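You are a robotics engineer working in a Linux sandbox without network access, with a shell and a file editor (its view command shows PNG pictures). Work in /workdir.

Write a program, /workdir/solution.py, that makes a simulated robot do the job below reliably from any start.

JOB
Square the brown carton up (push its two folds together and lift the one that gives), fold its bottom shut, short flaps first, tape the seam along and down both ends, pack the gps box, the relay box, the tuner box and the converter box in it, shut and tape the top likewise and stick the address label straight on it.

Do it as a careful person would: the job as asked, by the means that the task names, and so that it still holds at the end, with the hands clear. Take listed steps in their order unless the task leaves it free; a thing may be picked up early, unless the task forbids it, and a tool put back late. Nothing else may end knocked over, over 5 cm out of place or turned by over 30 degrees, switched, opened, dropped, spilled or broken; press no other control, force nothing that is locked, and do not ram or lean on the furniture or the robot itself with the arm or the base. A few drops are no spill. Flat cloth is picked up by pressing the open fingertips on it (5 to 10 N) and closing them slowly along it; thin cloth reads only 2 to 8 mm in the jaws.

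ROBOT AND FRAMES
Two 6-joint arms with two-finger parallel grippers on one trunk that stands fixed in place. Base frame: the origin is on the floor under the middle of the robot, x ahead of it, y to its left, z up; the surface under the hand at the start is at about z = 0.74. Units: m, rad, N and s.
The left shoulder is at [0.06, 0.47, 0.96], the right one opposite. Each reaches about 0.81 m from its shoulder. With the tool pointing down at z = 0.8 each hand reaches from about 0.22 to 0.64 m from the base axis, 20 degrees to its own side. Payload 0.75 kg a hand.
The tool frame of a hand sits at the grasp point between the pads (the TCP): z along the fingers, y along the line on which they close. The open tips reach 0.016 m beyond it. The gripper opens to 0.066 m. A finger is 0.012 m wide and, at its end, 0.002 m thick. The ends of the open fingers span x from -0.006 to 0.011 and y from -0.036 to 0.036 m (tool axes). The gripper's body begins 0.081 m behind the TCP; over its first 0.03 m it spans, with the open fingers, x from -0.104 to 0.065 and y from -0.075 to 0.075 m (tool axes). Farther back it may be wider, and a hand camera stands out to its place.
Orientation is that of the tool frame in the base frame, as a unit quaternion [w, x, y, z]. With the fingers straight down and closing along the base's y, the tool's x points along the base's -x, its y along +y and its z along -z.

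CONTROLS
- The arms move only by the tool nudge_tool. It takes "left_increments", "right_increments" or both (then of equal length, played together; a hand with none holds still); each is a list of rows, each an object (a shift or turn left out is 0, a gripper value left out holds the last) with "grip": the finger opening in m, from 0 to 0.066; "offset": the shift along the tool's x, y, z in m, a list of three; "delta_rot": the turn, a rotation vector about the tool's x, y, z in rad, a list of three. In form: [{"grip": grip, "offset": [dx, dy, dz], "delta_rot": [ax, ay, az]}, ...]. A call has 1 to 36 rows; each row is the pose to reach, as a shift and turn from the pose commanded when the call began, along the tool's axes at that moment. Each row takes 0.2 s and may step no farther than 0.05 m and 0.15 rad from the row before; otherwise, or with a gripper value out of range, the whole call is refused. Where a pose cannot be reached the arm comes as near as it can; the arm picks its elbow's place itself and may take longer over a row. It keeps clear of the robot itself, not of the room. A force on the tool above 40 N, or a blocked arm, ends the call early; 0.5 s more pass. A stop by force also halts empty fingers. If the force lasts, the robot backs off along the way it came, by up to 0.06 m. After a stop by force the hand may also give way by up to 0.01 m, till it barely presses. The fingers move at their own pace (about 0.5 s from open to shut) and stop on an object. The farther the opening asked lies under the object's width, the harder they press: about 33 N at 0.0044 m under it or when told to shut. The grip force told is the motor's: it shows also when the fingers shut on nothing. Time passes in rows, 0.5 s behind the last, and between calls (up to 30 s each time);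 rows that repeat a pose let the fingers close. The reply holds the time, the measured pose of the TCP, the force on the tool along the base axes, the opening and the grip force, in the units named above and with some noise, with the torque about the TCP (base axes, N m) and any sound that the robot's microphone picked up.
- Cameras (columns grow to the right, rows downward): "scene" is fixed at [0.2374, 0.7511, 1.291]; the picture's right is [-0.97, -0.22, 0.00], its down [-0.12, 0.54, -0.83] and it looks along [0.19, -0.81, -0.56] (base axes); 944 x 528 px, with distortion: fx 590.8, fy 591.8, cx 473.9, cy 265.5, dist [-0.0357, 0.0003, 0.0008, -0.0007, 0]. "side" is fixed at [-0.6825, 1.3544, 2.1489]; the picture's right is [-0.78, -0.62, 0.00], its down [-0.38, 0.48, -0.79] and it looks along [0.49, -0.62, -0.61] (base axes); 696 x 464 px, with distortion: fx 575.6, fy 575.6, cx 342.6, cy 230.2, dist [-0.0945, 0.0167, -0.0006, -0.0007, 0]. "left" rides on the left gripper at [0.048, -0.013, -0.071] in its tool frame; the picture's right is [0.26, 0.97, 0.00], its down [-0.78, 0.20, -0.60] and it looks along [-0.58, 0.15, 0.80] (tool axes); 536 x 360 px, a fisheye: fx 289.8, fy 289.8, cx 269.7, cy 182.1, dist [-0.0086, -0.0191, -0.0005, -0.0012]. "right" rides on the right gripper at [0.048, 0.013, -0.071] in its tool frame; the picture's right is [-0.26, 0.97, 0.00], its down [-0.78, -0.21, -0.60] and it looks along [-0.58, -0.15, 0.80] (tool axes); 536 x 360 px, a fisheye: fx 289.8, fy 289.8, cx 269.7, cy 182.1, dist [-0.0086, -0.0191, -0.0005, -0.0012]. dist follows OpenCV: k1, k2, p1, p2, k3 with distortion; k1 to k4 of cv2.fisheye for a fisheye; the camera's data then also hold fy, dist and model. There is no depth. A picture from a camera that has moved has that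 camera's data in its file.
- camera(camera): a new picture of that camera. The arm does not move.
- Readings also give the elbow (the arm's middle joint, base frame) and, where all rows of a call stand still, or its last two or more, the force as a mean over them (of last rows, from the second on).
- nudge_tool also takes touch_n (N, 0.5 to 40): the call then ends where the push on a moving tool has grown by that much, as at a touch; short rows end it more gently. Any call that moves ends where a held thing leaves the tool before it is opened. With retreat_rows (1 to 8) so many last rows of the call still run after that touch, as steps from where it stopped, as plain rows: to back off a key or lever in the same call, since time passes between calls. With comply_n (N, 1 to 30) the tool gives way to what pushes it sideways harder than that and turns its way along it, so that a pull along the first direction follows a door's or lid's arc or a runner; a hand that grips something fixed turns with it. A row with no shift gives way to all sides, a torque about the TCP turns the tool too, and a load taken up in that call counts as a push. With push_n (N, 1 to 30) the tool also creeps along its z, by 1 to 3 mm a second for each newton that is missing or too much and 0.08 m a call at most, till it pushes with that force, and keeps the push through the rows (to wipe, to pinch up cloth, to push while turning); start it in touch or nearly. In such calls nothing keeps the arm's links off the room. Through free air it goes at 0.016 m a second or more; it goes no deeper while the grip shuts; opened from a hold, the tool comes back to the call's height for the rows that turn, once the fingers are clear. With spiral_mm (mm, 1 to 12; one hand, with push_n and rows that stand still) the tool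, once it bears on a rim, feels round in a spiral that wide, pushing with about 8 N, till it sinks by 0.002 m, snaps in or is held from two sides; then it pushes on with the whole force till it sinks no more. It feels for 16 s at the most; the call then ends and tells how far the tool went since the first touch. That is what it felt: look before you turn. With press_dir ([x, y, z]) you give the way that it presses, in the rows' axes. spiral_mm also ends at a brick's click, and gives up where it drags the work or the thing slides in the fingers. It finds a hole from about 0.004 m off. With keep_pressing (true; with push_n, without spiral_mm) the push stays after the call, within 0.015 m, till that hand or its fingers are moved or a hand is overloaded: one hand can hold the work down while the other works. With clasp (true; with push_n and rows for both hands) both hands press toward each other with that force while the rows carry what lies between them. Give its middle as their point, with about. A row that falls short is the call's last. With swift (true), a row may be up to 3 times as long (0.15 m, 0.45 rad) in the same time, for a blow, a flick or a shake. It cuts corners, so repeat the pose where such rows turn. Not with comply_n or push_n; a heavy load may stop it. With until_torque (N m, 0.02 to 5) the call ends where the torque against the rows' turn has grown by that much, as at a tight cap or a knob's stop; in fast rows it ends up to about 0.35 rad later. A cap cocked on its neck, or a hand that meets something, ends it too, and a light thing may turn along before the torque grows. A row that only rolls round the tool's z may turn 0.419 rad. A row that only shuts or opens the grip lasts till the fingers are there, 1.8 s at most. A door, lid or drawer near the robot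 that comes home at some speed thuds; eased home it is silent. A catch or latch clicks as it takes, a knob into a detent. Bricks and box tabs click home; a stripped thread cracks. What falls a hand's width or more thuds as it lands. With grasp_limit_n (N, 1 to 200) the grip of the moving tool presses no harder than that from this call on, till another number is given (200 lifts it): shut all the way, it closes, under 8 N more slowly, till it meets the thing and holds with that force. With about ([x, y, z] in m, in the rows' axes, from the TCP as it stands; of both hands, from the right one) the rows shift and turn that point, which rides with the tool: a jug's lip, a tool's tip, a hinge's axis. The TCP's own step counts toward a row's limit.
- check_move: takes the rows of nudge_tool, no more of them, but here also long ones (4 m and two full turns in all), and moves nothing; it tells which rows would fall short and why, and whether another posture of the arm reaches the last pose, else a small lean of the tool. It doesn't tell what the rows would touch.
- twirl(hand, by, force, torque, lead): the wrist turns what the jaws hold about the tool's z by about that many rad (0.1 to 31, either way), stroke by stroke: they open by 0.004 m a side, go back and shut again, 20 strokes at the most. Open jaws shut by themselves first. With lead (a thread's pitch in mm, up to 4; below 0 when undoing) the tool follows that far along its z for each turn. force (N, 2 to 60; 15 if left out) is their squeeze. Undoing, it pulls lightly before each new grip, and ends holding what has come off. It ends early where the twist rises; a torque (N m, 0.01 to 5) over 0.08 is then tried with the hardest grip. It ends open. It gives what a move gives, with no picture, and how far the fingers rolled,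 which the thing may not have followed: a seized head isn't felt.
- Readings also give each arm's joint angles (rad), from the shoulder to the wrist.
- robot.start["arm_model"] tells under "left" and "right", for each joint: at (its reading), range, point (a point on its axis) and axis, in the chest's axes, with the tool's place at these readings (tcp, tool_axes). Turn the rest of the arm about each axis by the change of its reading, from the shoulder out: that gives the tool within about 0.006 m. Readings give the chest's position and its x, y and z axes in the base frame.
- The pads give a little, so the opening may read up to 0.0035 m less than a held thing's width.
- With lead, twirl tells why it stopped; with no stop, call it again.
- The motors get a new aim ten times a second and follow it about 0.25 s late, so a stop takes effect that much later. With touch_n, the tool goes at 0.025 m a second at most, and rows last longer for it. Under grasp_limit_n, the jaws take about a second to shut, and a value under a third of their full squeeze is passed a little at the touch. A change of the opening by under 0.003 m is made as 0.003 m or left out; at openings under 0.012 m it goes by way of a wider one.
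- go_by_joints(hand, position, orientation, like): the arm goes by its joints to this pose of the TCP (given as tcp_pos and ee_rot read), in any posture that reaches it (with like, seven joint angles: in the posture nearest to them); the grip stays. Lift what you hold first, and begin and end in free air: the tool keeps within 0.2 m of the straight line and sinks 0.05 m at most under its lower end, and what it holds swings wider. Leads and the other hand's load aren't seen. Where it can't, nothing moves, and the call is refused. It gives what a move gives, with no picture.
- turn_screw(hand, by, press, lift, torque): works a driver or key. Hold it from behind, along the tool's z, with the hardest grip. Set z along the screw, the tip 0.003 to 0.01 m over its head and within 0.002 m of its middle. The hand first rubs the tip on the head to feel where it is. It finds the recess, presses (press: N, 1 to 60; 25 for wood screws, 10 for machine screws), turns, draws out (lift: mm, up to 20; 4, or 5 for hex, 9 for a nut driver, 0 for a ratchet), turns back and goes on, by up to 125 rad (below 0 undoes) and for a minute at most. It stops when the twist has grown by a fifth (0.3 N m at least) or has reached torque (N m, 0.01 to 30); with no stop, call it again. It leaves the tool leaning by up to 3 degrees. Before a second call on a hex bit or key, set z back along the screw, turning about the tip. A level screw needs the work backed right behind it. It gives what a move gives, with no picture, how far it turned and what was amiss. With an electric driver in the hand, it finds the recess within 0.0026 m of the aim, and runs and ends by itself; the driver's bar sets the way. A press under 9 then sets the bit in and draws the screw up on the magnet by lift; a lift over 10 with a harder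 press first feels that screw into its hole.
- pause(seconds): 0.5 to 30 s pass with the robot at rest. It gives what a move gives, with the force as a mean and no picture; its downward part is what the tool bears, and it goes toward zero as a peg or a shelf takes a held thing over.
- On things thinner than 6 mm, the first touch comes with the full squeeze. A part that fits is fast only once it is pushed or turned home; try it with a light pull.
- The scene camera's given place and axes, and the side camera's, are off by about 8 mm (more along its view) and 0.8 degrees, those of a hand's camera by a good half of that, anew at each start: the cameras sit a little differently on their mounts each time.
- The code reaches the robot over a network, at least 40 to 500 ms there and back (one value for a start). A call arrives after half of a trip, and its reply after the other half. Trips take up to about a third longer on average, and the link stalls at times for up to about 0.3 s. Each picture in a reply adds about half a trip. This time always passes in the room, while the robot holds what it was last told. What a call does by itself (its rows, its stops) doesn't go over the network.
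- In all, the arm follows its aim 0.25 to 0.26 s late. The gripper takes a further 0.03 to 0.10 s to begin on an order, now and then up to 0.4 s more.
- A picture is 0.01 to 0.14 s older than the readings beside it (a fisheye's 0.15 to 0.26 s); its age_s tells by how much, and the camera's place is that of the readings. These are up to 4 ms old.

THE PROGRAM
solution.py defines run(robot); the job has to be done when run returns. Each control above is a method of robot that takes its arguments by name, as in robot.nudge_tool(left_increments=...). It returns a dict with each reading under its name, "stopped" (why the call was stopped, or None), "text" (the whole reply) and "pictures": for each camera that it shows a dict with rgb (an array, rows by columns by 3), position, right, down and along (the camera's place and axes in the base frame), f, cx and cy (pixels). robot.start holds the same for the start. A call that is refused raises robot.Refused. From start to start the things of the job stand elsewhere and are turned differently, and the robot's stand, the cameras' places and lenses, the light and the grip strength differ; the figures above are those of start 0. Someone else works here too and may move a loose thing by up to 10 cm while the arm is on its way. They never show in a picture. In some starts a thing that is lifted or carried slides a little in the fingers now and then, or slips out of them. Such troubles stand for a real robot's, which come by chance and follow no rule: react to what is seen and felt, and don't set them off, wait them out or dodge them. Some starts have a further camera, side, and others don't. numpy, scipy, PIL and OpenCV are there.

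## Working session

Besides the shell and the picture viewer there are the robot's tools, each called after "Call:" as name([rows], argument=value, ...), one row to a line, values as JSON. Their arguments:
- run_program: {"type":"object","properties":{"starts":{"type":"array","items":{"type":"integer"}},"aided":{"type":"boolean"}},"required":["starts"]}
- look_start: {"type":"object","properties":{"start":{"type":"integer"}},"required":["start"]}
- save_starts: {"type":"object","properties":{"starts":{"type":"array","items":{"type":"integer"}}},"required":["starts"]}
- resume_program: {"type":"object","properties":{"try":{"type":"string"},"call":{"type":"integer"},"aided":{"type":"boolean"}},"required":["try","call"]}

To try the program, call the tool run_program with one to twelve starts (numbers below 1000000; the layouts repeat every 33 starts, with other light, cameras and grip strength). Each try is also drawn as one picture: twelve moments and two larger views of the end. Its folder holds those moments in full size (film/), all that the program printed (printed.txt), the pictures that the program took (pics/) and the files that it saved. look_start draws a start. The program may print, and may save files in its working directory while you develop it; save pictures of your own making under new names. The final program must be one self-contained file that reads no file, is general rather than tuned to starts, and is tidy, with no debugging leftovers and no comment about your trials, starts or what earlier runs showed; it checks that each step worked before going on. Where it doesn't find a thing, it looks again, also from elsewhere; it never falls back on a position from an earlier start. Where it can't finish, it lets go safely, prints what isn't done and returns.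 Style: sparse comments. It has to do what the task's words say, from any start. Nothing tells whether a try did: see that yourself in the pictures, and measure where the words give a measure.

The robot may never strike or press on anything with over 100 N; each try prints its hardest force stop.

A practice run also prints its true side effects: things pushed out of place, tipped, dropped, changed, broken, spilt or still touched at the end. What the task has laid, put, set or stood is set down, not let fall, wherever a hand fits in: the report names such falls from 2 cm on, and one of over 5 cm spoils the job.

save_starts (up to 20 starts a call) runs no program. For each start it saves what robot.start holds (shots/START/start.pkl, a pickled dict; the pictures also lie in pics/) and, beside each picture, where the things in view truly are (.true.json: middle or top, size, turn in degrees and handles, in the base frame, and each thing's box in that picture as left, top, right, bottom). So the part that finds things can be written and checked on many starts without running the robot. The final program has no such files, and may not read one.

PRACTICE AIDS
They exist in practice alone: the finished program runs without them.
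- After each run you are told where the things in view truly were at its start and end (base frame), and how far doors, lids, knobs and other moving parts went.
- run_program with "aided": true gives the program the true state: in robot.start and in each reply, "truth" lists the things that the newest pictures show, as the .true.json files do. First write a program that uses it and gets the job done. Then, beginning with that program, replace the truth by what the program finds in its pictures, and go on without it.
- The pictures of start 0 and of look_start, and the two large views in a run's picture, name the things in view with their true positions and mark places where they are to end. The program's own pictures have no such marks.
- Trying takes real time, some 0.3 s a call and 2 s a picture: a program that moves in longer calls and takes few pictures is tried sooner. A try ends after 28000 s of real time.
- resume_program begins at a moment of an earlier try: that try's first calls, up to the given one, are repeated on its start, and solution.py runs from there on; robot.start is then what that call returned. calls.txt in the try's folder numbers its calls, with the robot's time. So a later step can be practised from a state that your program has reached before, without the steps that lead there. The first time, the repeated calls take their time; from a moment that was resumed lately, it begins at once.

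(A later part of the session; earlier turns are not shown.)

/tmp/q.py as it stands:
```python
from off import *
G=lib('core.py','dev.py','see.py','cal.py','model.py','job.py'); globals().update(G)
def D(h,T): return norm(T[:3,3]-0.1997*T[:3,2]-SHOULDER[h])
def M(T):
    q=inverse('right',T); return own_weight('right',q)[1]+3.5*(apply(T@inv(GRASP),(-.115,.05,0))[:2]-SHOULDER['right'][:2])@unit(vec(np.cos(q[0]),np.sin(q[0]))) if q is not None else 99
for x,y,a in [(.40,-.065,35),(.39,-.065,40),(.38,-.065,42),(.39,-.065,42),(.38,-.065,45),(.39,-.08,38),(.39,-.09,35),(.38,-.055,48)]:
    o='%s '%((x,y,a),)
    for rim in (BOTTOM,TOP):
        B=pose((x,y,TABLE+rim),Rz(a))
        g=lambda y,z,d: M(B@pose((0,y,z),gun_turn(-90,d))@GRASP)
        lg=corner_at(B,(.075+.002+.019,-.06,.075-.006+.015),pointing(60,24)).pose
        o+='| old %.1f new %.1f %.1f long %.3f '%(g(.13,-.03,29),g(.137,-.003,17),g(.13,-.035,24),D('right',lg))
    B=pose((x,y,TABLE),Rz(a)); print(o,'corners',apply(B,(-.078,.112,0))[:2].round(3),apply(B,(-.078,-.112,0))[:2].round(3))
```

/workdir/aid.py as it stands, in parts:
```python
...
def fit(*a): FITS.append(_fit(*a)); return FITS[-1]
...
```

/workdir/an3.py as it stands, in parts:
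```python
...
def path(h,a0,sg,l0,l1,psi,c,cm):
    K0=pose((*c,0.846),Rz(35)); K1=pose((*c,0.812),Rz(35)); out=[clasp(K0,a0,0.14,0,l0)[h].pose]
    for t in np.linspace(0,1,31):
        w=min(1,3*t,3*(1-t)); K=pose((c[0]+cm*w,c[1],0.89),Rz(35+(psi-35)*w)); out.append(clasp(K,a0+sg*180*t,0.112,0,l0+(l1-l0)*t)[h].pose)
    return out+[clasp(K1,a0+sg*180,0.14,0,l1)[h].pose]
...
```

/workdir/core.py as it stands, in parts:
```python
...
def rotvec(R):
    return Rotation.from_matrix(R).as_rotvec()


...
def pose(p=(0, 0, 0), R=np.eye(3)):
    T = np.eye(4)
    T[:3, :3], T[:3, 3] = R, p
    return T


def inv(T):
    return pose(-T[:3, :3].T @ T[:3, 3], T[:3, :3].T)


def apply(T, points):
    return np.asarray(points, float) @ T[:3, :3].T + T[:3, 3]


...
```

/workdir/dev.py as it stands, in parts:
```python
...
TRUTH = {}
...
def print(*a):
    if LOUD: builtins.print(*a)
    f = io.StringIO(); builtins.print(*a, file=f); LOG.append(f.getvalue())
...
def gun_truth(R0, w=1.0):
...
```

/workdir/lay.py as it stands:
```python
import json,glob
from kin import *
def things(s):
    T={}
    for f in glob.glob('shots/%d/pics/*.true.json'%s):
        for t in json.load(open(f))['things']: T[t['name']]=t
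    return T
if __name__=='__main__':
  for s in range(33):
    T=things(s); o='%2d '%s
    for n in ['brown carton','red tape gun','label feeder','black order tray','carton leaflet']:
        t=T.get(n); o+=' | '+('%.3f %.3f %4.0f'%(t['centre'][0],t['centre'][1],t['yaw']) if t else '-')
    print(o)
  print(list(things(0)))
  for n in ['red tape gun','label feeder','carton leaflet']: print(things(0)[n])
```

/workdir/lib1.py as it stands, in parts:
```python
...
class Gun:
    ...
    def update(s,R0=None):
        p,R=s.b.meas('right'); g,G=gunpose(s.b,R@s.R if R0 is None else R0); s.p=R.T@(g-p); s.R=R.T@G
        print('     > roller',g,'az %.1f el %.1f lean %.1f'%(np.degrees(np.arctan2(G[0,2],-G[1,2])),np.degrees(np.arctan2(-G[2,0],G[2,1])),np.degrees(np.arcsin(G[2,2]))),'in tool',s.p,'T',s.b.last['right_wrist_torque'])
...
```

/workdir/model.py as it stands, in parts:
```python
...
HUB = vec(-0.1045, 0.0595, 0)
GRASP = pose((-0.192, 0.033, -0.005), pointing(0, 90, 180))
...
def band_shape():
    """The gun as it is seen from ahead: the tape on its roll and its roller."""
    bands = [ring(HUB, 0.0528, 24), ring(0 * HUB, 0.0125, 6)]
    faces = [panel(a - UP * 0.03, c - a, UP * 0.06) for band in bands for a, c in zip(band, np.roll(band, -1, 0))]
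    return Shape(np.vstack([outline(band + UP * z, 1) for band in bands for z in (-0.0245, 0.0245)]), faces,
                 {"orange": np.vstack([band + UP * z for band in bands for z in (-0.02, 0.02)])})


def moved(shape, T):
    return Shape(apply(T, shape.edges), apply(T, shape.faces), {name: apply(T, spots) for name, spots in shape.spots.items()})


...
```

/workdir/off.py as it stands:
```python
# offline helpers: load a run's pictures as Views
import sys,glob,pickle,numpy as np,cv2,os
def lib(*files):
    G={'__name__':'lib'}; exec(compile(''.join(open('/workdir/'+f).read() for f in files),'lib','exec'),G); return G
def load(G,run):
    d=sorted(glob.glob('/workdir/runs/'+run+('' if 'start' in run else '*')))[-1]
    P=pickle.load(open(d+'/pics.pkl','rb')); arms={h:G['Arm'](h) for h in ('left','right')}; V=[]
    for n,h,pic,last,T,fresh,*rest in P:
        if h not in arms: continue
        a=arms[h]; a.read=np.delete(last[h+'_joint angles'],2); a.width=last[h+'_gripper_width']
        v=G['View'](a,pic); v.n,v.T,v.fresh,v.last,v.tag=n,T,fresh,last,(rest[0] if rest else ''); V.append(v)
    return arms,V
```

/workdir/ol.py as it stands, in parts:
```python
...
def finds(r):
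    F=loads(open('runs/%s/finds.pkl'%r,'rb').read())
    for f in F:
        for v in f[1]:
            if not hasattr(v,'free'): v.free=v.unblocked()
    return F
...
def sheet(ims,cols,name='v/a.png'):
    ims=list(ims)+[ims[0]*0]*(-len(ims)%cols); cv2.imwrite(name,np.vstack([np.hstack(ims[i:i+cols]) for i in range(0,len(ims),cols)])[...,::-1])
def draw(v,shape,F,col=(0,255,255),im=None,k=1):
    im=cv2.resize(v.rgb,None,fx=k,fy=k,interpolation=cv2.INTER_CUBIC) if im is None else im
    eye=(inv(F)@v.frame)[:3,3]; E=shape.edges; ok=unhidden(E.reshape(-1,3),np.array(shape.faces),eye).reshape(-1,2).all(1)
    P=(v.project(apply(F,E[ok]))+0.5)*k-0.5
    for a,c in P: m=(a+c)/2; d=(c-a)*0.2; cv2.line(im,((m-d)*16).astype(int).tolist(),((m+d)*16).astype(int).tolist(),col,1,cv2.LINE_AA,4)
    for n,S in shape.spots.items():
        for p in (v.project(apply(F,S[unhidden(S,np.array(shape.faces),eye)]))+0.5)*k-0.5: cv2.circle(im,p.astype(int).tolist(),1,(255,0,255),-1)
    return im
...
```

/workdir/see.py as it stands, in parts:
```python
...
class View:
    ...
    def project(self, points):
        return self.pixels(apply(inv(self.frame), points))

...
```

```bash
cd /workdir && cat aid.py dev.py dry.py ol.py mk lg tl
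```

```text
FINDS = []
DRY = {}
def now(n): return TRUTH.get('brown carton ' + n, {}).get('now', 0)
def true_carton():
    t = TRUTH['brown carton']; c = t['centre']; s = -0.075 * cos(now('left wall'))
    F = pose((c[0], c[1], TABLE), Rz(wrap(t['yaw'] + 90, 180)))
    if t['tilt'] < 30: return ('flat carton', F) if now('left wall') < 45 else ('tube', F @ pose((0.1255, s, 0)))
    if t['tilt'] > 150: return 'lying carton', F @ pose((0.0545, s, 0))
    end, first, x = ('bottom', 'upturned carton', 0.0768) if c[2] > 0.83 else ('top', 'open carton', -0.0768)
    a = lambda *w: min(now('%s %s flap' % (k, end)) for k in w)
    return 'shut ' + end if a('front', 'back') > 75 else 'tucked ' + end if a('left', 'right') > 75 else first, F @ pose((x, s, 0))
def true_gun():
    t = TRUTH['red tape gun']; R = Rz(heading(vec(*t['centre']) - t['handles'][0]) - 10.25); return pose(t['centre'] - R @ vec(-0.141, 0.05, 0), R)
def true_thing(name):
    if name in BOXES: t = TRUTH[name]; return name, pose((*t['centre'][:2], t['foot_top_z'][0]), Rz(t['yaw'] + (0 if name == 'gps box' else 90)))
    if name == 'tray': t = TRUTH['black order tray']; return name, pose((*t['centre'][:2], TABLE), Rz(t['yaw']))
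    if name == 'label': t = TRUTH['address label']; return name, pose(t['centre'], Rz(t['yaw'] + 90))
    return (name, true_gun()) if name == 'tape gun' else true_carton()
_find, _fit, _held, _look = find, fit, find_held, look
FITS = []
def fit(*a): FITS.append(_fit(*a)); return FITS[-1]
def find(views, hopes, reach=0.13, turn=35):
    first = next(iter(hopes))
    if DRY: return first, (true_thing(first)[1] if len(views) > 6 else hopes[first])
    FITS.clear(); name, F = _find(views, hopes, reach, turn); true = None
    o = '   find %s: %s' % (first, 'NONE' if not name else 'ok' if name == first else name.upper()) + ''.join(' (%.0f %s)' % (f.score, ' '.join('%.2f' % s for s in f.support).replace('0.', '.')) for f in FITS)
    try:
        true = true_thing(first); D = inv(true[1]) @ (F if name else FITS[0].pose); e = np.r_[D[:3, 3] * 1000, wrap(heading(D[:3, 0]), 180)]
        o += ' err %d,%d,%d %.1f' % (*e[:3].round(), e[3]) + ('' if true[0].replace('shut', 'taped') == (name or '').replace('shut', 'taped') else ' TRULY ' + true[0]) + (' FAR' if norm(e[:2]) > 15 else '')
    except KeyError: pass
    print(o); FINDS.append(('find', list(views), (hopes, reach, turn), (name, F), true, dict(TRUTH))); return name, F
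def find_held(views, held):
    if DRY: return GRASP
    H = _held(views, held); D = GRASP @ inv(H)
    print('   held %.1f r%.1f,%.1f' % (D[2, 3] * 1000, *np.degrees(rotvec(D[:3, :3])[:2])), FITS[-1].support.round(2)); FINDS.append(('held', views, (held,), H, None, dict(TRUTH))); return H
def gs(b, tag, rim):
    if DRY: return
    if not any(t['name'] == 'red tape gun' for t in b.robot.fresh): print('T', tag, b.reply.get('heard', '')); return
    B = shifted(true_carton()[1], UP * rim); t = TRUTH['brown carton']
    G = gun_truth((b.right.at @ inv(b.held))[:3, :3], 1); L = inv(B) @ G; D = inv(b.right.at @ inv(GRASP)) @ G; f = B[:3, :3].T @ b.right.force
    print('T', tag, '%d,%d,%d' % tuple((L[:3, 3] * 1000).round()), 'r%d,%d,%d' % tuple(np.degrees(rotvec(D[:3, :3])).round()), 'x%d' % (D[0, 3] * 1000), 'F%d,%d' % tuple(f[1:].round()),
          '' if t['tilt'] in (89, 90) else 't%d' % t['tilt'], 'w%.1f' % (b.right.width * 1000), b.reply.get('heard', ''))
def box_show(name):
    if TRUTH: t = TRUTH[name]; print('   at', (apply(inv(true_carton()[1]), t['centre']) * 1000).round(), t['yaw'], t['tilt'])
def label_show(t='', B=np.eye(4)):
    if TRUTH: l = TRUTH['address label']; print('   label', t, (apply(inv(B), l['centre']) * 1000).round(), 'yaw %.0f' % (l['yaw'] - heading(B[:3, 0])), l['tilt'], (vec(*l['foot_top_z']) - B[2, 3]) * 1000)
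def look(b, *hands):
    v = _look(b, *hands); f = traceback.extract_stack()[-2]; FINDS.append(('look', v, (f.name, b.robot.n), None, None, dict(TRUTH))); return v


# ------------------------------------------------------------ development only
import pickle, glob, traceback
np.set_printoptions(precision=4, suppress=True, linewidth=200)
CAL34 = {'left': (vec(1.5, 1.2, -2.2, 15., -17.3, 32.) / 1000, vec(0, 0.0005, 0.0016)),
         'right': (vec(-1.8, -2.4, -1.8, -12.8, 7.9, 40.7) / 1000, vec(0, 0.002, -0.0016))}
TRUTH = {}
STATES = []
PICS = []
SHOWN = {}


import io
class Pk(pickle.Pickler):
    def persistent_id(s, o): return o.__name__ if isinstance(o, type) and globals().get(o.__name__) is o and o.__module__ == __name__ else None
class Upk(pickle.Unpickler):
    def persistent_load(s, n): return globals()[n]
def dumps(o):
    f = io.BytesIO(); Pk(f, 2).dump(o); return f.getvalue()
def loads(d): return Upk(io.BytesIO(d)).load()


class Spy:
    def __init__(s, robot):
        s.r, s.start, s.Refused, s.n, s.t = robot, robot.start, robot.Refused, 0, 0
        s.note(robot.start)

    def note(s, r):
        for t in r.get('truth', []):
            o = TRUTH.get(t['name'])
            if o and 'shirt' not in t['name'] and 'towel' not in t['name'] and 'cloth' not in t['name'] and 'centre' in t and 'moves' not in t and 'left_tcp_pos' in r and norm(vec(*t['centre']) - o['centre']) > 0.008:
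                d = min(norm(vec(*r[h + '_tcp_pos']) - t['centre']) for h in HANDS)
                if d > 0.2 or abs(t['centre'][2] - o['centre'][2]) < 0.002 and t['name'] != 'brown carton': print('MOVED', s.n, t['name'], o['centre'], o['yaw'], t['centre'], t['yaw'], '%.2f' % d)
            TRUTH[t['name']] = t
        s.fresh = r.get('truth', [])
        s.t = r.get('t', s.t)
        if 'left_tcp_pos' in r: s.last = {k: v for k, v in r.items() if k.startswith(HANDS)}

    def __getattr__(s, k):
        def call(**kw):
            r = getattr(s.r, k)(**kw); s.n += 1; s.note(r)
            if k == 'camera': PICS.append((s.n, kw['camera'], r['pictures'][kw['camera']], s.last, dict(TRUTH), [t['name'] for t in s.fresh]))
            extra = {k: v for k, v in r.items() if (k not in s.start or k == 'heard') and 'allow a turn' not in k and 'mean' not in k and 'so far' not in k}
            if extra and k == 'nudge_tool' and set(extra) != {'heard'} or 'thud' in str(extra): print('EXTRA', *extra.values())
            return r
        return call


def short(name):
    return ''.join('k' if w == 'back' else w[0] for w in name.split()[2:])


def show(b, tag='', hands=HANDS):
    o = '%s [%d t%.0f]' % (tag, b.robot.n, b.robot.t)
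    for h in hands:
        a = b.arm[h]; o += ' %s%d,%d,%d F%d,%d,%d' % (h[0], *(a.lag * 1000).round(), *a.force.round())
        if np.abs(a.aim - a.read).max() > 0.15: o += ' dq%s' % (a.aim - a.read).round(2)
    T = sorted(b.robot.fresh, key=lambda t: t['name'])
    w = {short(t['name']): '%s=%.0f' % (short(t['name']), t['now']) for t in T if 'now' in t and short(t['name']) not in ('kw', 'rw')}
    w.update({'c': '%d,%d,%d y%d t%d' % (*np.round(np.array(t['centre']) * 1000), t['yaw'], t['tilt']) for t in T if t['name'] == 'brown carton'})
    print(o, '|', *[v for k, v in w.items() if SHOWN.get(k, k + '=0') != v.replace('-0', '0')]); SHOWN.update({k: v.replace('-0', '0') for k, v in w.items()})
    r = b.robot; b.robot = None; rep = b.reply; b.reply = None
    STATES.append((r.n, tag, dumps(b.__dict__), dict(TRUTH))); b.robot, b.reply = r, rep


def snap(b, *names):
    for n in names: b.robot.camera(camera=n)


def fresh(robot, cls=None):
    b = (cls or Bot)(Spy(robot))
    for h in HANDS: b.arm[h].offsets, b.arm[h].shift = CAL34[h]
    return b


def resumed(robot, run, n, cls=None):
    S = pickle.load(open(sorted(glob.glob('/workdir/runs/%s*/states.pkl' % run))[0], 'rb'))
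    STATES.extend(e for e in S if e[0] <= n); e = STATES[-1]; assert e[0] == n, [x[0] for x in S]
    b = object.__new__(cls or Bot); b.__dict__.update(loads(e[2])); TRUTH.update(e[3])
    b.robot = Spy(robot); b.robot.n = n; b.reply = robot.start
    for a in b.arm.values(): a.push = getattr(a, 'push', NO_PUSH); a.flip = getattr(a, 'flip', 1); a.burden = getattr(a, 'burden', None); a.grip = getattr(a, 'grip', 0 if a.width < 0.03 else OPEN); a.working = getattr(a, 'working', vec(0, 0, TIP))
    return b


import builtins
LOG = []
LOUD = []
def print(*a):
    if LOUD: builtins.print(*a)
    f = io.StringIO(); builtins.print(*a, file=f); LOG.append(f.getvalue())
def safe(f):
    def run(robot):
        try: f(robot)
        except Exception:
            t = traceback.format_exc().splitlines(); print([l.split()[-3] + l.split()[-1] for l in t if 'solution.py' in l], t[-1])
            if not LOUD: builtins.print(''.join(LOG[-3:]))
        finally: pickle.dump(STATES, open('states.pkl', 'wb')); open('finds.pkl', 'wb').write(dumps(FINDS)); open('log.txt', 'w').write(''.join(LOG))
    return run


def carton_truth():
    t = TRUTH['brown carton']; c = t['centre']
    return pose((c[0], c[1], 0.74), Rz(t['yaw'] + 90))
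def upright_truth():
    t = TRUTH['brown carton']; R = Rz(t['yaw'] + 90); lw = TRUTH['brown carton left wall']
    if t['tilt'] < 45 or t['centre'][2] < 0.78: return pose((0.42, -0.06, 0.9165), Rz(22))
    c = t['centre'] + R @ vec(0.0768, -0.075 * cos(lw['now']), 0)
    k = TRUTH['brown carton back wall']['centre']
    return pose((c[0], c[1], t['centre'][2] + 0.0505), R)
def gun_truth(R0, w=1.0):
    from scipy.optimize import least_squares
    GC, GH = vec(-0.141, 0.05, 0), vec(-0.235, 0.033, 0)
    t = TRUTH['red tape gun']; c = vec(*t['centre']); d = c - vec(*t['handles'][0])
    def f(x):
        R = rot(x) @ R0; y = np.radians(t['yaw'])
        return np.r_[(R @ (GC - GH) - d) / 0.096, w * (np.arccos(np.clip(R[2, 2], -1, 1)) - np.radians(t['tilt'])), w * 0.3 * (R[1, 0] * np.cos(y) - R[0, 0] * np.sin(y)) * np.hypot(R[0, 0], R[1, 0]), 0.01 * x]
    R = rot(least_squares(f, np.zeros(3) + 0.01).x) @ R0
    return pose(c - R @ GC, R)
def gun_show(b, H, B=np.eye(4)):
    if 'Fake' in str(b.robot.r): return H
    if not any(t['name'] == 'red tape gun' for t in b.robot.fresh): print('   gun unseen'); return H
    G = gun_truth((b.right.at @ inv(H))[:3, :3], 0); D = inv(b.right.at @ inv(H)) @ G; L = inv(B) @ G
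    print('   roller', (L[:3, 3] * 1000).round(), 'el %.0f' % np.degrees(np.arctan2(-L[2, 0], L[2, 1])), 'off', (D[:3, 3] * 1000).round(), np.degrees(rotvec(D[:3, :3])).round(), 'w%.1f' % (b.right.width * 1000), b.reply['right_wrist_torque'])
    return inv(G) @ b.right.at
# kinematic dry run of solution.py:  dry.py layout|RUN:CALL [-v]
import sys,pickle,glob,numpy as np,os,io,contextlib
G={'__name__':'sol'}; exec(compile(open('/workdir/solution.py').read(),'solution.py','exec'),G); globals().update({k:v for k,v in G.items() if k[:2]!='__'})
import lay
BALL=np.array([(0,0,0,.014),(0,0,-.045,.035),(0,.055,-.095,.025),(0,-.055,-.095,.025),(-.085,0,-.085,.032),(-.05,0,-.1,.025),(.048,0,-.08,.022),(0,0,-.14,.04),(0,0,-.2,.035)]); RAD=np.r_[BALL[:,3],[.033]*4]
EDGE=np.array([(x,y,z) for xs,ys in (((-.015,.015),(-.075,.075)),((.065,),(-.02,.02)),((-.104,),(-.025,.025))) for x in xs for y in ys for z in (-.081,-.111)]+[(x,y,z) for x in (-.03,.03) for y in (-.03,.03) for z in (-.15,-.22)])
def balls(h,q):
    T=forward(h,q); P=apply(T,BALL[:,:3]); e=SHOULDER[h]+UPPER*Rz(SIDE[h]*np.degrees(q[0]))@vec(np.sin(q[1]+CRANK),0,np.cos(q[1]+CRANK))
    return np.vstack([P,np.linspace(P[-1],e,6)[1:5]])
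class Fake:
    class Refused(Exception): pass
    def __init__(s,arg):
        s.start=pickle.load(open('/workdir/shots/1/start.pkl','rb')); s.t=0; s.log=[]; s.full=[]; s.pics=s.start['pictures']
        s.q={h:np.delete(s.start[h+'_joint angles'],2) for h in HANDS}; s.g={h:0.066 for h in HANDS}
        s.cmd={h:forward(h,s.q[h]) for h in HANDS}
        if ':' in arg:
            r,n=arg.split(':'); e=[e for e in pickle.load(open(sorted(glob.glob('/workdir/runs/%s*/states.pkl'%r))[0],'rb')) if e[0]<=int(n)][-1]
            d=loads(e[2]); s.truth=list(e[3].values())
            for h in HANDS: s.q[h]=d['arm'][h].read; s.cmd[h]=d['arm'][h].sent
        else: s.truth=list(LAY[int(arg)].values())
        s.start=s.reply()
    def reply(s):
        r=dict(s.start); r.update(t=s.t,truth=s.truth,stopped=None)
        for h in HANDS: r[h+'_joint angles']=np.insert(s.q[h],2,0).tolist(); r[h+'_gripper_width']=s.g[h]
        return r
    def go(s,h,T):
        c=[inverse(h,T,f) for f in (1,-1)]
        if c[0] is None: print('DRY out of reach',h,T[:3,3],'t%d'%s.t); return
        q=min(c,key=lambda q:np.abs(q-s.q[h]).sum())+SAG[0]+SAG[1]*own_weight(h,s.q[h])
        if np.abs(q-s.q[h]).max()>0.4: print('DRY jump t%d'%s.t,h,s.q[h].round(2),q.round(2))
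        s.q[h]=q; s.cmd[h]=T; s.full.append((h,s.t,q)); s.log.append((h,s.t,own_weight(h,q)[1],abs(q[4]),abs(q[3]),abs(q[5]),(T[:3,3]-0.2*T[:3,2])[1]))
    def go_by_joints(s,hand,position,orientation,like):
        w,x,y,z=orientation; s.q[hand]=np.delete(like,2); s.go(hand,pose(position,Rotation.from_quat([x,y,z,w]).as_matrix())); s.t+=1; return s.reply()
    def nudge_tool(s,**k):
        R={h:k[h+'_increments'] for h in HANDS if h+'_increments' in k}; T0=dict(s.cmd); n=len(next(iter(R.values()))); near=low=9
        for i in range(n):
            for h in R:
                r=R[h][i]; T=T0[h]@pose(r['offset'],rot(r['delta_rot'])); d=gap(T,s.cmd[h])
                if d[0]>0.05 or d[1]>0.15: print('DRY row too long t%d'%s.t,h,d)
                s.go(h,T); s.g[h]=r.get('grip',s.g[h])
            A,B=(balls(h,s.q[h]) for h in HANDS); near=min(near,(norm(A[:,None]-B[None],axis=2)-RAD[:,None]-RAD[None]).min())
            for h in R:
                P=apply(forward(h,s.q[h]),EDGE); low=min(low,np.maximum(P[:,0]-0.2,P[:,2]-0.833).min())
        if low<float(os.environ.get('LOW',0.006)): print('DRY platform %.0f t%d'%(low*1000,s.t),[f.name+':%d'%f.lineno for f in traceback.extract_stack() if f.filename=='solution.py'][-4:-3])
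        if near<float(os.environ.get('NEAR',0.012)): print('DRY near %.0f t%d'%(near*1000,s.t),[f.name+':%d'%f.lineno for f in traceback.extract_stack() if f.filename=='solution.py'][-5:-3])
        s.t+=n*0.2+0.7; return s.reply()
    def camera(s,**k): return dict(pictures=s.pics,truth=s.truth)
    def pause(s,seconds): s.t+=seconds; return s.reply()
GT=[]
_t=G['tape']
def tp(b,*r): GT.append(b.robot.t); _t(b,*r); GT.append(b.robot.t)
G['tape']=tp
LAY=pickle.load(open('/workdir/layouts.pkl','rb')); os.chdir('/tmp'); DRY['on']=1; LOUD.append(1); print=builtins.print; G['calibrate']=lambda *a:9999; G['dumps']=lambda o:b''
for arg in [a for a in sys.argv[1:] if a!='-v']:
    TRUTH.clear(); f=Fake(arg)
    if os.environ.get('GUN'):
        x,y,a=eval(os.environ['GUN']); t=[t for t in f.truth if t['name']=='red tape gun'][0]; t['centre']=[x,y,.769]; t['handles']=[(vec(x,y,.769)+Rz(a)@vec(-.094,-.017,0)).tolist()]
    out=io.StringIO()
    with contextlib.redirect_stdout(out): run(f)
    L=out.getvalue().splitlines()
    o=arg+' t%d'%f.t
    for h in HANDS:
        M=np.array([l[1:] for l in f.log if l[0]==h])
        if len(M): o+=' %s M%.1f@%d q5 %.2f@%d'%(h[0],M[:,1].max(),M[M[:,1].argmax(),0],M[:,4].max(),M[M[:,4].argmax(),0])+(' ymin %.2f@%d'%(M[:,5].min(),M[M[:,5].argmin(),0]) if h=='right' else '')
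    M=np.array([l[1:] for l in f.log if l[0]=='right']); o+=' gun '+' '.join('%.1f'%M[(M[:,0]>a)&(M[:,0]<=e),1].max() for a,e in zip(GT[::2],GT[1::2])); GT.clear(); print(o)
    for i,l in enumerate(L):
        if '-v' in sys.argv or l.startswith(('DRY',"['")): print('  ',l[:170], '' if '-v' in sys.argv else '<- '+next((m[:24] for m in L[i::-1] if ' t' in m and m[0] not in " D['"),''))
if os.environ.get('Q'):
    h,a,e=os.environ['Q'].split(); seen=None
    for l in f.full:
        if l[0]==h and float(a)<=l[1]<=float(e) and (seen is None or np.abs(l[2]-seen).max()>0.3): print('%.0f'%l[1],l[2].round(2)); seen=l[2]
if os.environ.get('P'):
    for l in f.full[:int(os.environ['P'])]: T=forward(l[0],l[2]); print(l[0][0],l[2].round(2),T[:3,3].round(3),apply(T,(-.11,0,-.085)).round(3))
import off,sys,glob,builtins,time
G=off.lib('core.py','dev.py','see.py','cal.py','fit.py','model.py'); globals().update({k:v for k,v in G.items() if k[:2]!='__'}); print=builtins.print
st=pickle.load(open('shots/1/start.pkl','rb'))
def nominal(h):
    a=Arm(h); a.read=np.delete(st[h+'_joint angles'],2); a.width=0.066; View(a,st['pictures'][h]); return a.mount
def finds(r):
    F=loads(open('runs/%s/finds.pkl'%r,'rb').read())
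    for f in F:
        for v in f[1]:
            if not hasattr(v,'free'): v.free=v.unblocked()
    return F
def ortho(v,z=0.74,x=(0.2,0.8),y=(-0.55,0.55),res=0.001):
    X,Y=np.meshgrid(np.arange(x[1],x[0],-res),np.arange(y[1],y[0],-res),indexing='ij'); p=v.project(np.dstack([X,Y,X*0+z])).astype(np.float32)
    return cv2.remap(v.rgb,p,None,cv2.INTER_CUBIC),cv2.remap(v.free,p,None,cv2.INTER_NEAREST)
def sheet(ims,cols,name='v/a.png'):
    ims=list(ims)+[ims[0]*0]*(-len(ims)%cols); cv2.imwrite(name,np.vstack([np.hstack(ims[i:i+cols]) for i in range(0,len(ims),cols)])[...,::-1])
def draw(v,shape,F,col=(0,255,255),im=None,k=1):
    im=cv2.resize(v.rgb,None,fx=k,fy=k,interpolation=cv2.INTER_CUBIC) if im is None else im
    eye=(inv(F)@v.frame)[:3,3]; E=shape.edges; ok=unhidden(E.reshape(-1,3),np.array(shape.faces),eye).reshape(-1,2).all(1)
    P=(v.project(apply(F,E[ok]))+0.5)*k-0.5
    for a,c in P: m=(a+c)/2; d=(c-a)*0.2; cv2.line(im,((m-d)*16).astype(int).tolist(),((m+d)*16).astype(int).tolist(),col,1,cv2.LINE_AA,4)
    for n,S in shape.spots.items():
        for p in (v.project(apply(F,S[unhidden(S,np.array(shape.faces),eye)]))+0.5)*k-0.5: cv2.circle(im,p.astype(int).tolist(),1,(255,0,255),-1)
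    return im
def err(T,F): D=inv(T)@F; return np.r_[D[:3,3]*1000,wrap(heading(D[:3,0]),180)].round(1)

def crop(v,F,z,x,y,res):
    X,Y=np.meshgrid(np.arange(x[1],x[0],-res),np.arange(y[1],y[0],-res),indexing='ij'); p=v.project(apply(F,np.dstack([X,Y,X*0+z]))).astype(np.float32)
    return cv2.remap(v.rgb,p,None,cv2.INTER_CUBIC).astype(float),cv2.remap(v.free,p,None,cv2.INTER_NEAREST)
def mean(views,F,*a):
    c=[crop(v,F,*a) for v in views]; S=np.array([np.where(m[...,None]>0,i,np.nan) for i,m in c if m.mean()>0.5]); return np.uint8(np.clip(np.nan_to_num(np.nanmedian(S,0)),0,255))
import warnings; warnings.simplefilter('ignore')
def tbox(T,name): t=T[name+' box']; return pose((*t['centre'][:2],t['foot_top_z'][0]),Rz(t['yaw']+(0 if name=='gps' else 90)))
def cartons(r):
    taped_=False
    for i,f in enumerate(finds(r)):
        if f[0]=='held': taped_=True
        if f[0]!='carton' or len(f[1])>6: continue
        s=f[3][0].replace('half shut','tucked')
        if not s.startswith('shut'): taped_=False
        yield i,(s.replace('shut','taped') if taped_ else s),f[3][1],f[1],f[4]
#!/bin/bash
cat core.py dev.py $@ > solution.py
#!/bin/bash
# lg RUN START 'regex' : compact log lines
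grep -E "$3" runs/$1_start$2/log.txt | sed 's/ F[-0-9]*,[-0-9]*,[-0-9]*//g; s/ \[[0-9]* t[0-9]*\]//; s/  */ /g; s/\. / /g' | cut -c1-${W:-90} | tr '\n' ';' | cut -c1-${C:-1500}; echo
#!/bin/bash
grep -E "^T |held |find (shut|taped)|thud|EXTRA|^\[" runs/$1_start$2/log.txt | sed 's/^T //; s/  */ /g; s/rip/R/g; s/, R/R/g; s/ $//' | cut -c1-${W:-110} | tr '\n' ';' | cut -c1-${C:-3000}; echo
```

```bash
cd /workdir && ls runs | tail -8; for r in 136 137; do for d in runs/${r}_*; do echo $d; s=${d##*start}; ./tl $r $s; done; done; cat t8.py t7.py q.py
```

```text
132_start23
132_start6
132_start9
133_start23
134_start23
135_start23
136_start23
137_start23
runs/136_start23
up -92,-356,13 r-6,3,0 x-3 F-3,-3 w22.2;loose -94,-357,13 r-7,3,0 x-4 F1,0 w22.5;tight -94,-357,13 r-7,3,0 x-4 F0,-2 w22.2;hover (-107,45) 4,-107,46 r-10,2,0 x0 F1,-5 w22.2; find shut bottom: ok (672 .47 .89) err -4,-5,1 -0.2; held 1.1 sw 1.2 [0.84 0.63];at (-140,-38) 5,-138,-37 r-6,2,-1 x4 F2,-2 w22.2;stick 2.5 (-127,-40) 4,-126,-43 r-7,2,1 x6 F-5,-7 w22.2 R;up (-95,23) 20,-98,14 r-4,5,3 x7 F-1,-8 w22.2;edge (-96,19) 19,-98,14 r-4,5,2 x5 F-3,-6 w21.9;over (-102,21) 20,-104,21 r-1,7,1 x-1 F-2,-5 w21.9; find shut bottom: ok (835 .60 .89) err -4,-8,1 -0.4; held -14.9 sw 5.6 [0.77 0.67];land (-106,13) 4,-107,14 r-3,7,0 x-3 F-1,1 w21.9 R;quarter (-48,15) 4,-47,14 r-3,7,0 x-2 F-1,3 w21.9 R;along (-5,13) 1,-4,14 r-3,6,0 x-3 F-1,5 w21.9 R; find shut bottom: ok (667 .50 .76) err -3,-5,1 -0.6; held -13.2 sw 4.9 [0.53 0.7 ];end (120,6) -4,120,7 r-3,6,0 x-4 F-1,-3 w21.9 RR;round (137,-5) -1,137,-5 r-2,6,-1 x-7 F-5,-3 w21.9;stick 2.5 (124,-7) 0,125,-10 r-1,6,-1 x-7 F8,-8 w21.9;stick 4.0 (123,-7) -4,125,-11 r-1,4,-2 x-7 F4,-7 w21.9;stick 5.5 (120,-6) -6,126,-12 r0,4,-3 x-8 F5,-5 w22.2 R;down 14 (120,-20) -5,127,-31 r0,4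,-4 x-9 F0,-2 w22.2 R;down 27 (120,-31) -7,127,-41 r0,3,-4 x-9 F1,-2 w22.2 R;down 39 (120,-34) -7,127,-44 r0,3,-4 x-9 F2,-2 w22.2;cut (163,67) -10,176,64 r-1,3,-4 x-8 F1,-7 w22.2 snap; find taped bottom: ok (1426 .51 .78 .74) (739 .33 .75) err -1,-7,1 -0.5;

runs/137_start23
 find shut top: ok (688 .60 .88) err -1,-7,0 -0.8; held 3.9 r-8.7,-0.2 [0.47 0.56];hover (-100,123) 15,-102,119 r-2,3,1 x9 F3,-3 w21.9;['442,run', '1610,run', '1606,exp', '1392,tape', '306,move', '267,play', '390,call'] Refused: row 6 steps fart;

from ol import *
import sys
for r in sys.argv[1:]:
  for f in finds(r):
    if f[0]=='look' and (f[2][0] in ('exp','go','tape')):
        v=f[1][-1]; T=v.arm.true_pose(v.read)@inv(GRASP); TRUTH.update(f[5]); t=TRUTH['red tape gun']
        o=[]
        for w in (0,1):
            G_=gun_truth(T[:3,:3],w); D=inv(T)@G_; o+=[(D[:3,3]*1000).round(),np.degrees(rotvec(D[:3,:3])).round(1)]
        print(r,f[2],'tilt',t['tilt'],'yaw',t['yaw'],'armtilt %.1f'%np.degrees(np.arccos(T[2,2])),*o)
from ol import *
F=[f for f in finds('135_start23') if f[0]=='look']
for f in [F[0],F[4]]:
    v,r=f[1]; H=find_held(v,r.arm.true_pose(r.read),GRASP); D=GRASP@inv(H); print((D[:3,3]*1000).round(1),np.degrees(rotvec(D[:3,:3])).round(1))
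print(pose(R=np.roll(np.eye(3), -1, 0)))
import off,builtins,sys
G=off.lib('core.py','dev.py','see.py','cal.py','fit.py','model.py','job.py'); globals().update({k:v for k,v in G.items() if k[:2]!='__'}); print=builtins.print
S=pickle.load(open('runs/132_start23/states.pkl','rb')); d=loads([e for e in S if e[0]==146][0][2]); print(d['carton'][:3,3],heading(d['carton'][:3,0]))
a=Arm('right')
for B0 in (d['carton'],pose((0.385,-0.065,TABLE),Rz(45)),pose((0.365,-0.085,TABLE),Rz(45))):
  for rim in (BOTTOM,TOP):
    B=shifted(B0,UP*rim); o=[]
    for y,z,dip in ((-.125,-.04,130),(-.125,-.04,147),(-.125,-.04,165),(-.125,0,165),(-.11,.015,95),(0,.015,88),(.1,.015,75),(.1,.015,55),(.125,0,17),(.125,0,0),(.125,-.04,24),(.125,-.04,5)):
        T=B@pose((0,y,z),gun_turn(-90,dip))@GRASP; q=a.postures(T,-1); q2=a.postures(T,1)
        o.append('%d:'%dip+'/'.join('%.1f'%(own_weight('right',x)[1]+3.5*jacobian('right',x,apply(inv(GRASP),(-0.115,0.05,0)))[2,1]*-1) for x in (q or q2)[:1]))
    print(' '.join(o))
```

```bash
cd /workdir && cat > t9.py <<'E'
from ol import *
F=[f for f in finds('137_start23') if f[0]=='held'][0]
facing = pose(R=np.roll(np.eye(3), -1, 0))
H=GRASP; ims=[]
for v,(r,s) in zip(F[1],((0,.15),(.25,0))):
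  for rr,ss in ((r,s),(.25,.15)):
    f=fit([v],lambda: moved(band_shape(), inv(facing)), inv(H)@facing,(0.03,0.012,0.012,0,rr,ss))
    D=GRASP@f.pose@inv(facing); print(rr,ss,(D[:3,3]*1000).round(1),np.degrees(rotvec(D[:3,:3])).round(1),f.support.round(2),round(f.score))
    if (rr,ss)==(r,s): H2=inv(f.pose@inv(facing)); im=draw(v,band_shape(),f.pose@inv(facing),k=3); p=(v.project(apply(inv(H2),[HUB/2]))[0]*3).astype(int); y=max(p[1]-250,0); ims.append(im[y:y+500,p[0]-200:p[0]+200])
  H=H2
sheet(ims,2)
E
python3 t9.py
```

```text
0 0.15 [-7.4  1.9  4.4] [ 0.  -1.8  0. ] [1.   0.78] 273
0.25 0.15 [-6.6  0.7  4.6] [-1.1 -1.6  0. ] [1.03 0.76] 278
0.25 0 [  2.4  -7.6 -11.8] [ 2.3 -1.8  0. ] [0.6  0.85] 227
0.25 0.15 [-15.8  -3.3  -9.1] [-2.7  2.  -0. ] [0.58 0.9 ] 235Traceback (most recent call last):
  File "/workdir/t9.py", line 11, in <module>
    sheet(ims,2)
    ~~~~~^^^^^^^
  File "/workdir/ol.py", line 16, in sheet
    ims=list(ims)+[ims[0]*0]*(-len(ims)%cols); cv2.imwrite(name,np.vstack([np.hstack(ims[i:i+cols]) for i in range(0,len(ims),cols)])[...,::-1])
                                                                           ~~~~~~~~~^^^^^^^^^^^^^^^
    return _nx.concatenate(arrs, 1, dtype=dtype, casting=casting)
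           ~~~~~~~~~~~~~~~^^^^^^^^^^^^^^^^^^^^^^^^^^^^^^^^^^^^^^^
ValueError: all the input array dimensions except for the concatenation axis must match exactly, but along dimension 0, the array at index 0 has size 465 and the array at index 1 has size 479
```

```bash
cd /workdir && cat > t9.py <<'E'
from ol import *
facing = pose(R=np.roll(np.eye(3), -1, 0))
for r in sys.argv[1:]:
  for f in finds(r):
    if f[0]=='held':
        print([type(x).__name__ for x in f[1]],[type(x).__name__ for x in f[2]])
E
python3 t9.py 136_start23 135_start23; python3 - <<'E'
import sys; sys.path.insert(0,'/workdir')
import os; os.chdir('/workdir')
from ol import *
for f in finds('136_start23'): print(f[0], len(f[1]), f[2] if f[0]=='look' else '')
E
```

```text
['View'] ['ndarray', 'ndarray']
['View'] ['ndarray', 'ndarray']
['View'] ['ndarray', 'ndarray']
look 1 ('seek', 137)
find 1 
look 1 ('approach', 143)
find 1 
look 1 ('sight', 152)
find 1 
held 1 
look 1 ('sight', 161)
find 1 
held 1 
look 1 ('sight', 166)
find 1 
held 1 
look 1 ('tape', 172)
look 1 ('tape', 181)
look 2 ('seek', 194)
find 2 
```

```bash
cd /workdir && cat > t9.py <<'E'
from ol import *
facing = pose(R=np.roll(np.eye(3), -1, 0))
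for r in sys.argv[1:]:
  for f in finds(r):
    if f[0]=='held':
        v=f[1][0]; v.base=f[2][0]; TRUTH.update(f[5]); T=v.base@inv(GRASP); D=inv(T)@gun_truth(T[:3,:3],1); print('true',(D[:3,3]*1000).round(),np.degrees(rotvec(D[:3,:3])).round(1))
        for rr,ss in ((0,.15),(.25,.15)):
            g=fit([v],lambda: moved(band_shape(), inv(facing)), inv(f[2][1])@facing,(0.03,0.012,0.012,0,rr,ss))
            D=GRASP@g.pose@inv(facing); print('   ',rr,ss,(D[:3,3]*1000).round(1),np.degrees(rotvec(D[:3,:3])).round(1),g.support.round(2),round(g.score))
E
python3 t9.py 136_start23
```

```text
true [-1. -6. -7.] [-5.   2.6  0. ]
    0 0.15 [-7.4 12.4  0.1] [-0.   1.6 -0. ] [0.92 0.69] 247
    0.25 0.15 [-5.2 11.2  0.5] [-3.2  2.  -0. ] [0.99 0.71] 275
true [ -1.  -5. -20.] [-3.8  6.6  0.5]
    0 0.15 [ -1.8   5.8 -14.7] [-0.   5.7  0. ] [1.01 0.76] 307
    0.25 0.15 [ -0.6   5.6 -14.4] [-1.7  5.7  0. ] [1.03 0.75] 312
true [ -3.  -6. -17.] [-2.9  6.2  0.2]
    0 0.15 [ -4.2  -1.3 -13. ] [-0.  5. -0.] [0.96 0.83] 331
    0.25 0.15 [ -4.1  -1.7 -13.1] [-0.9  5.2  0. ] [0.97 0.82] 335
```

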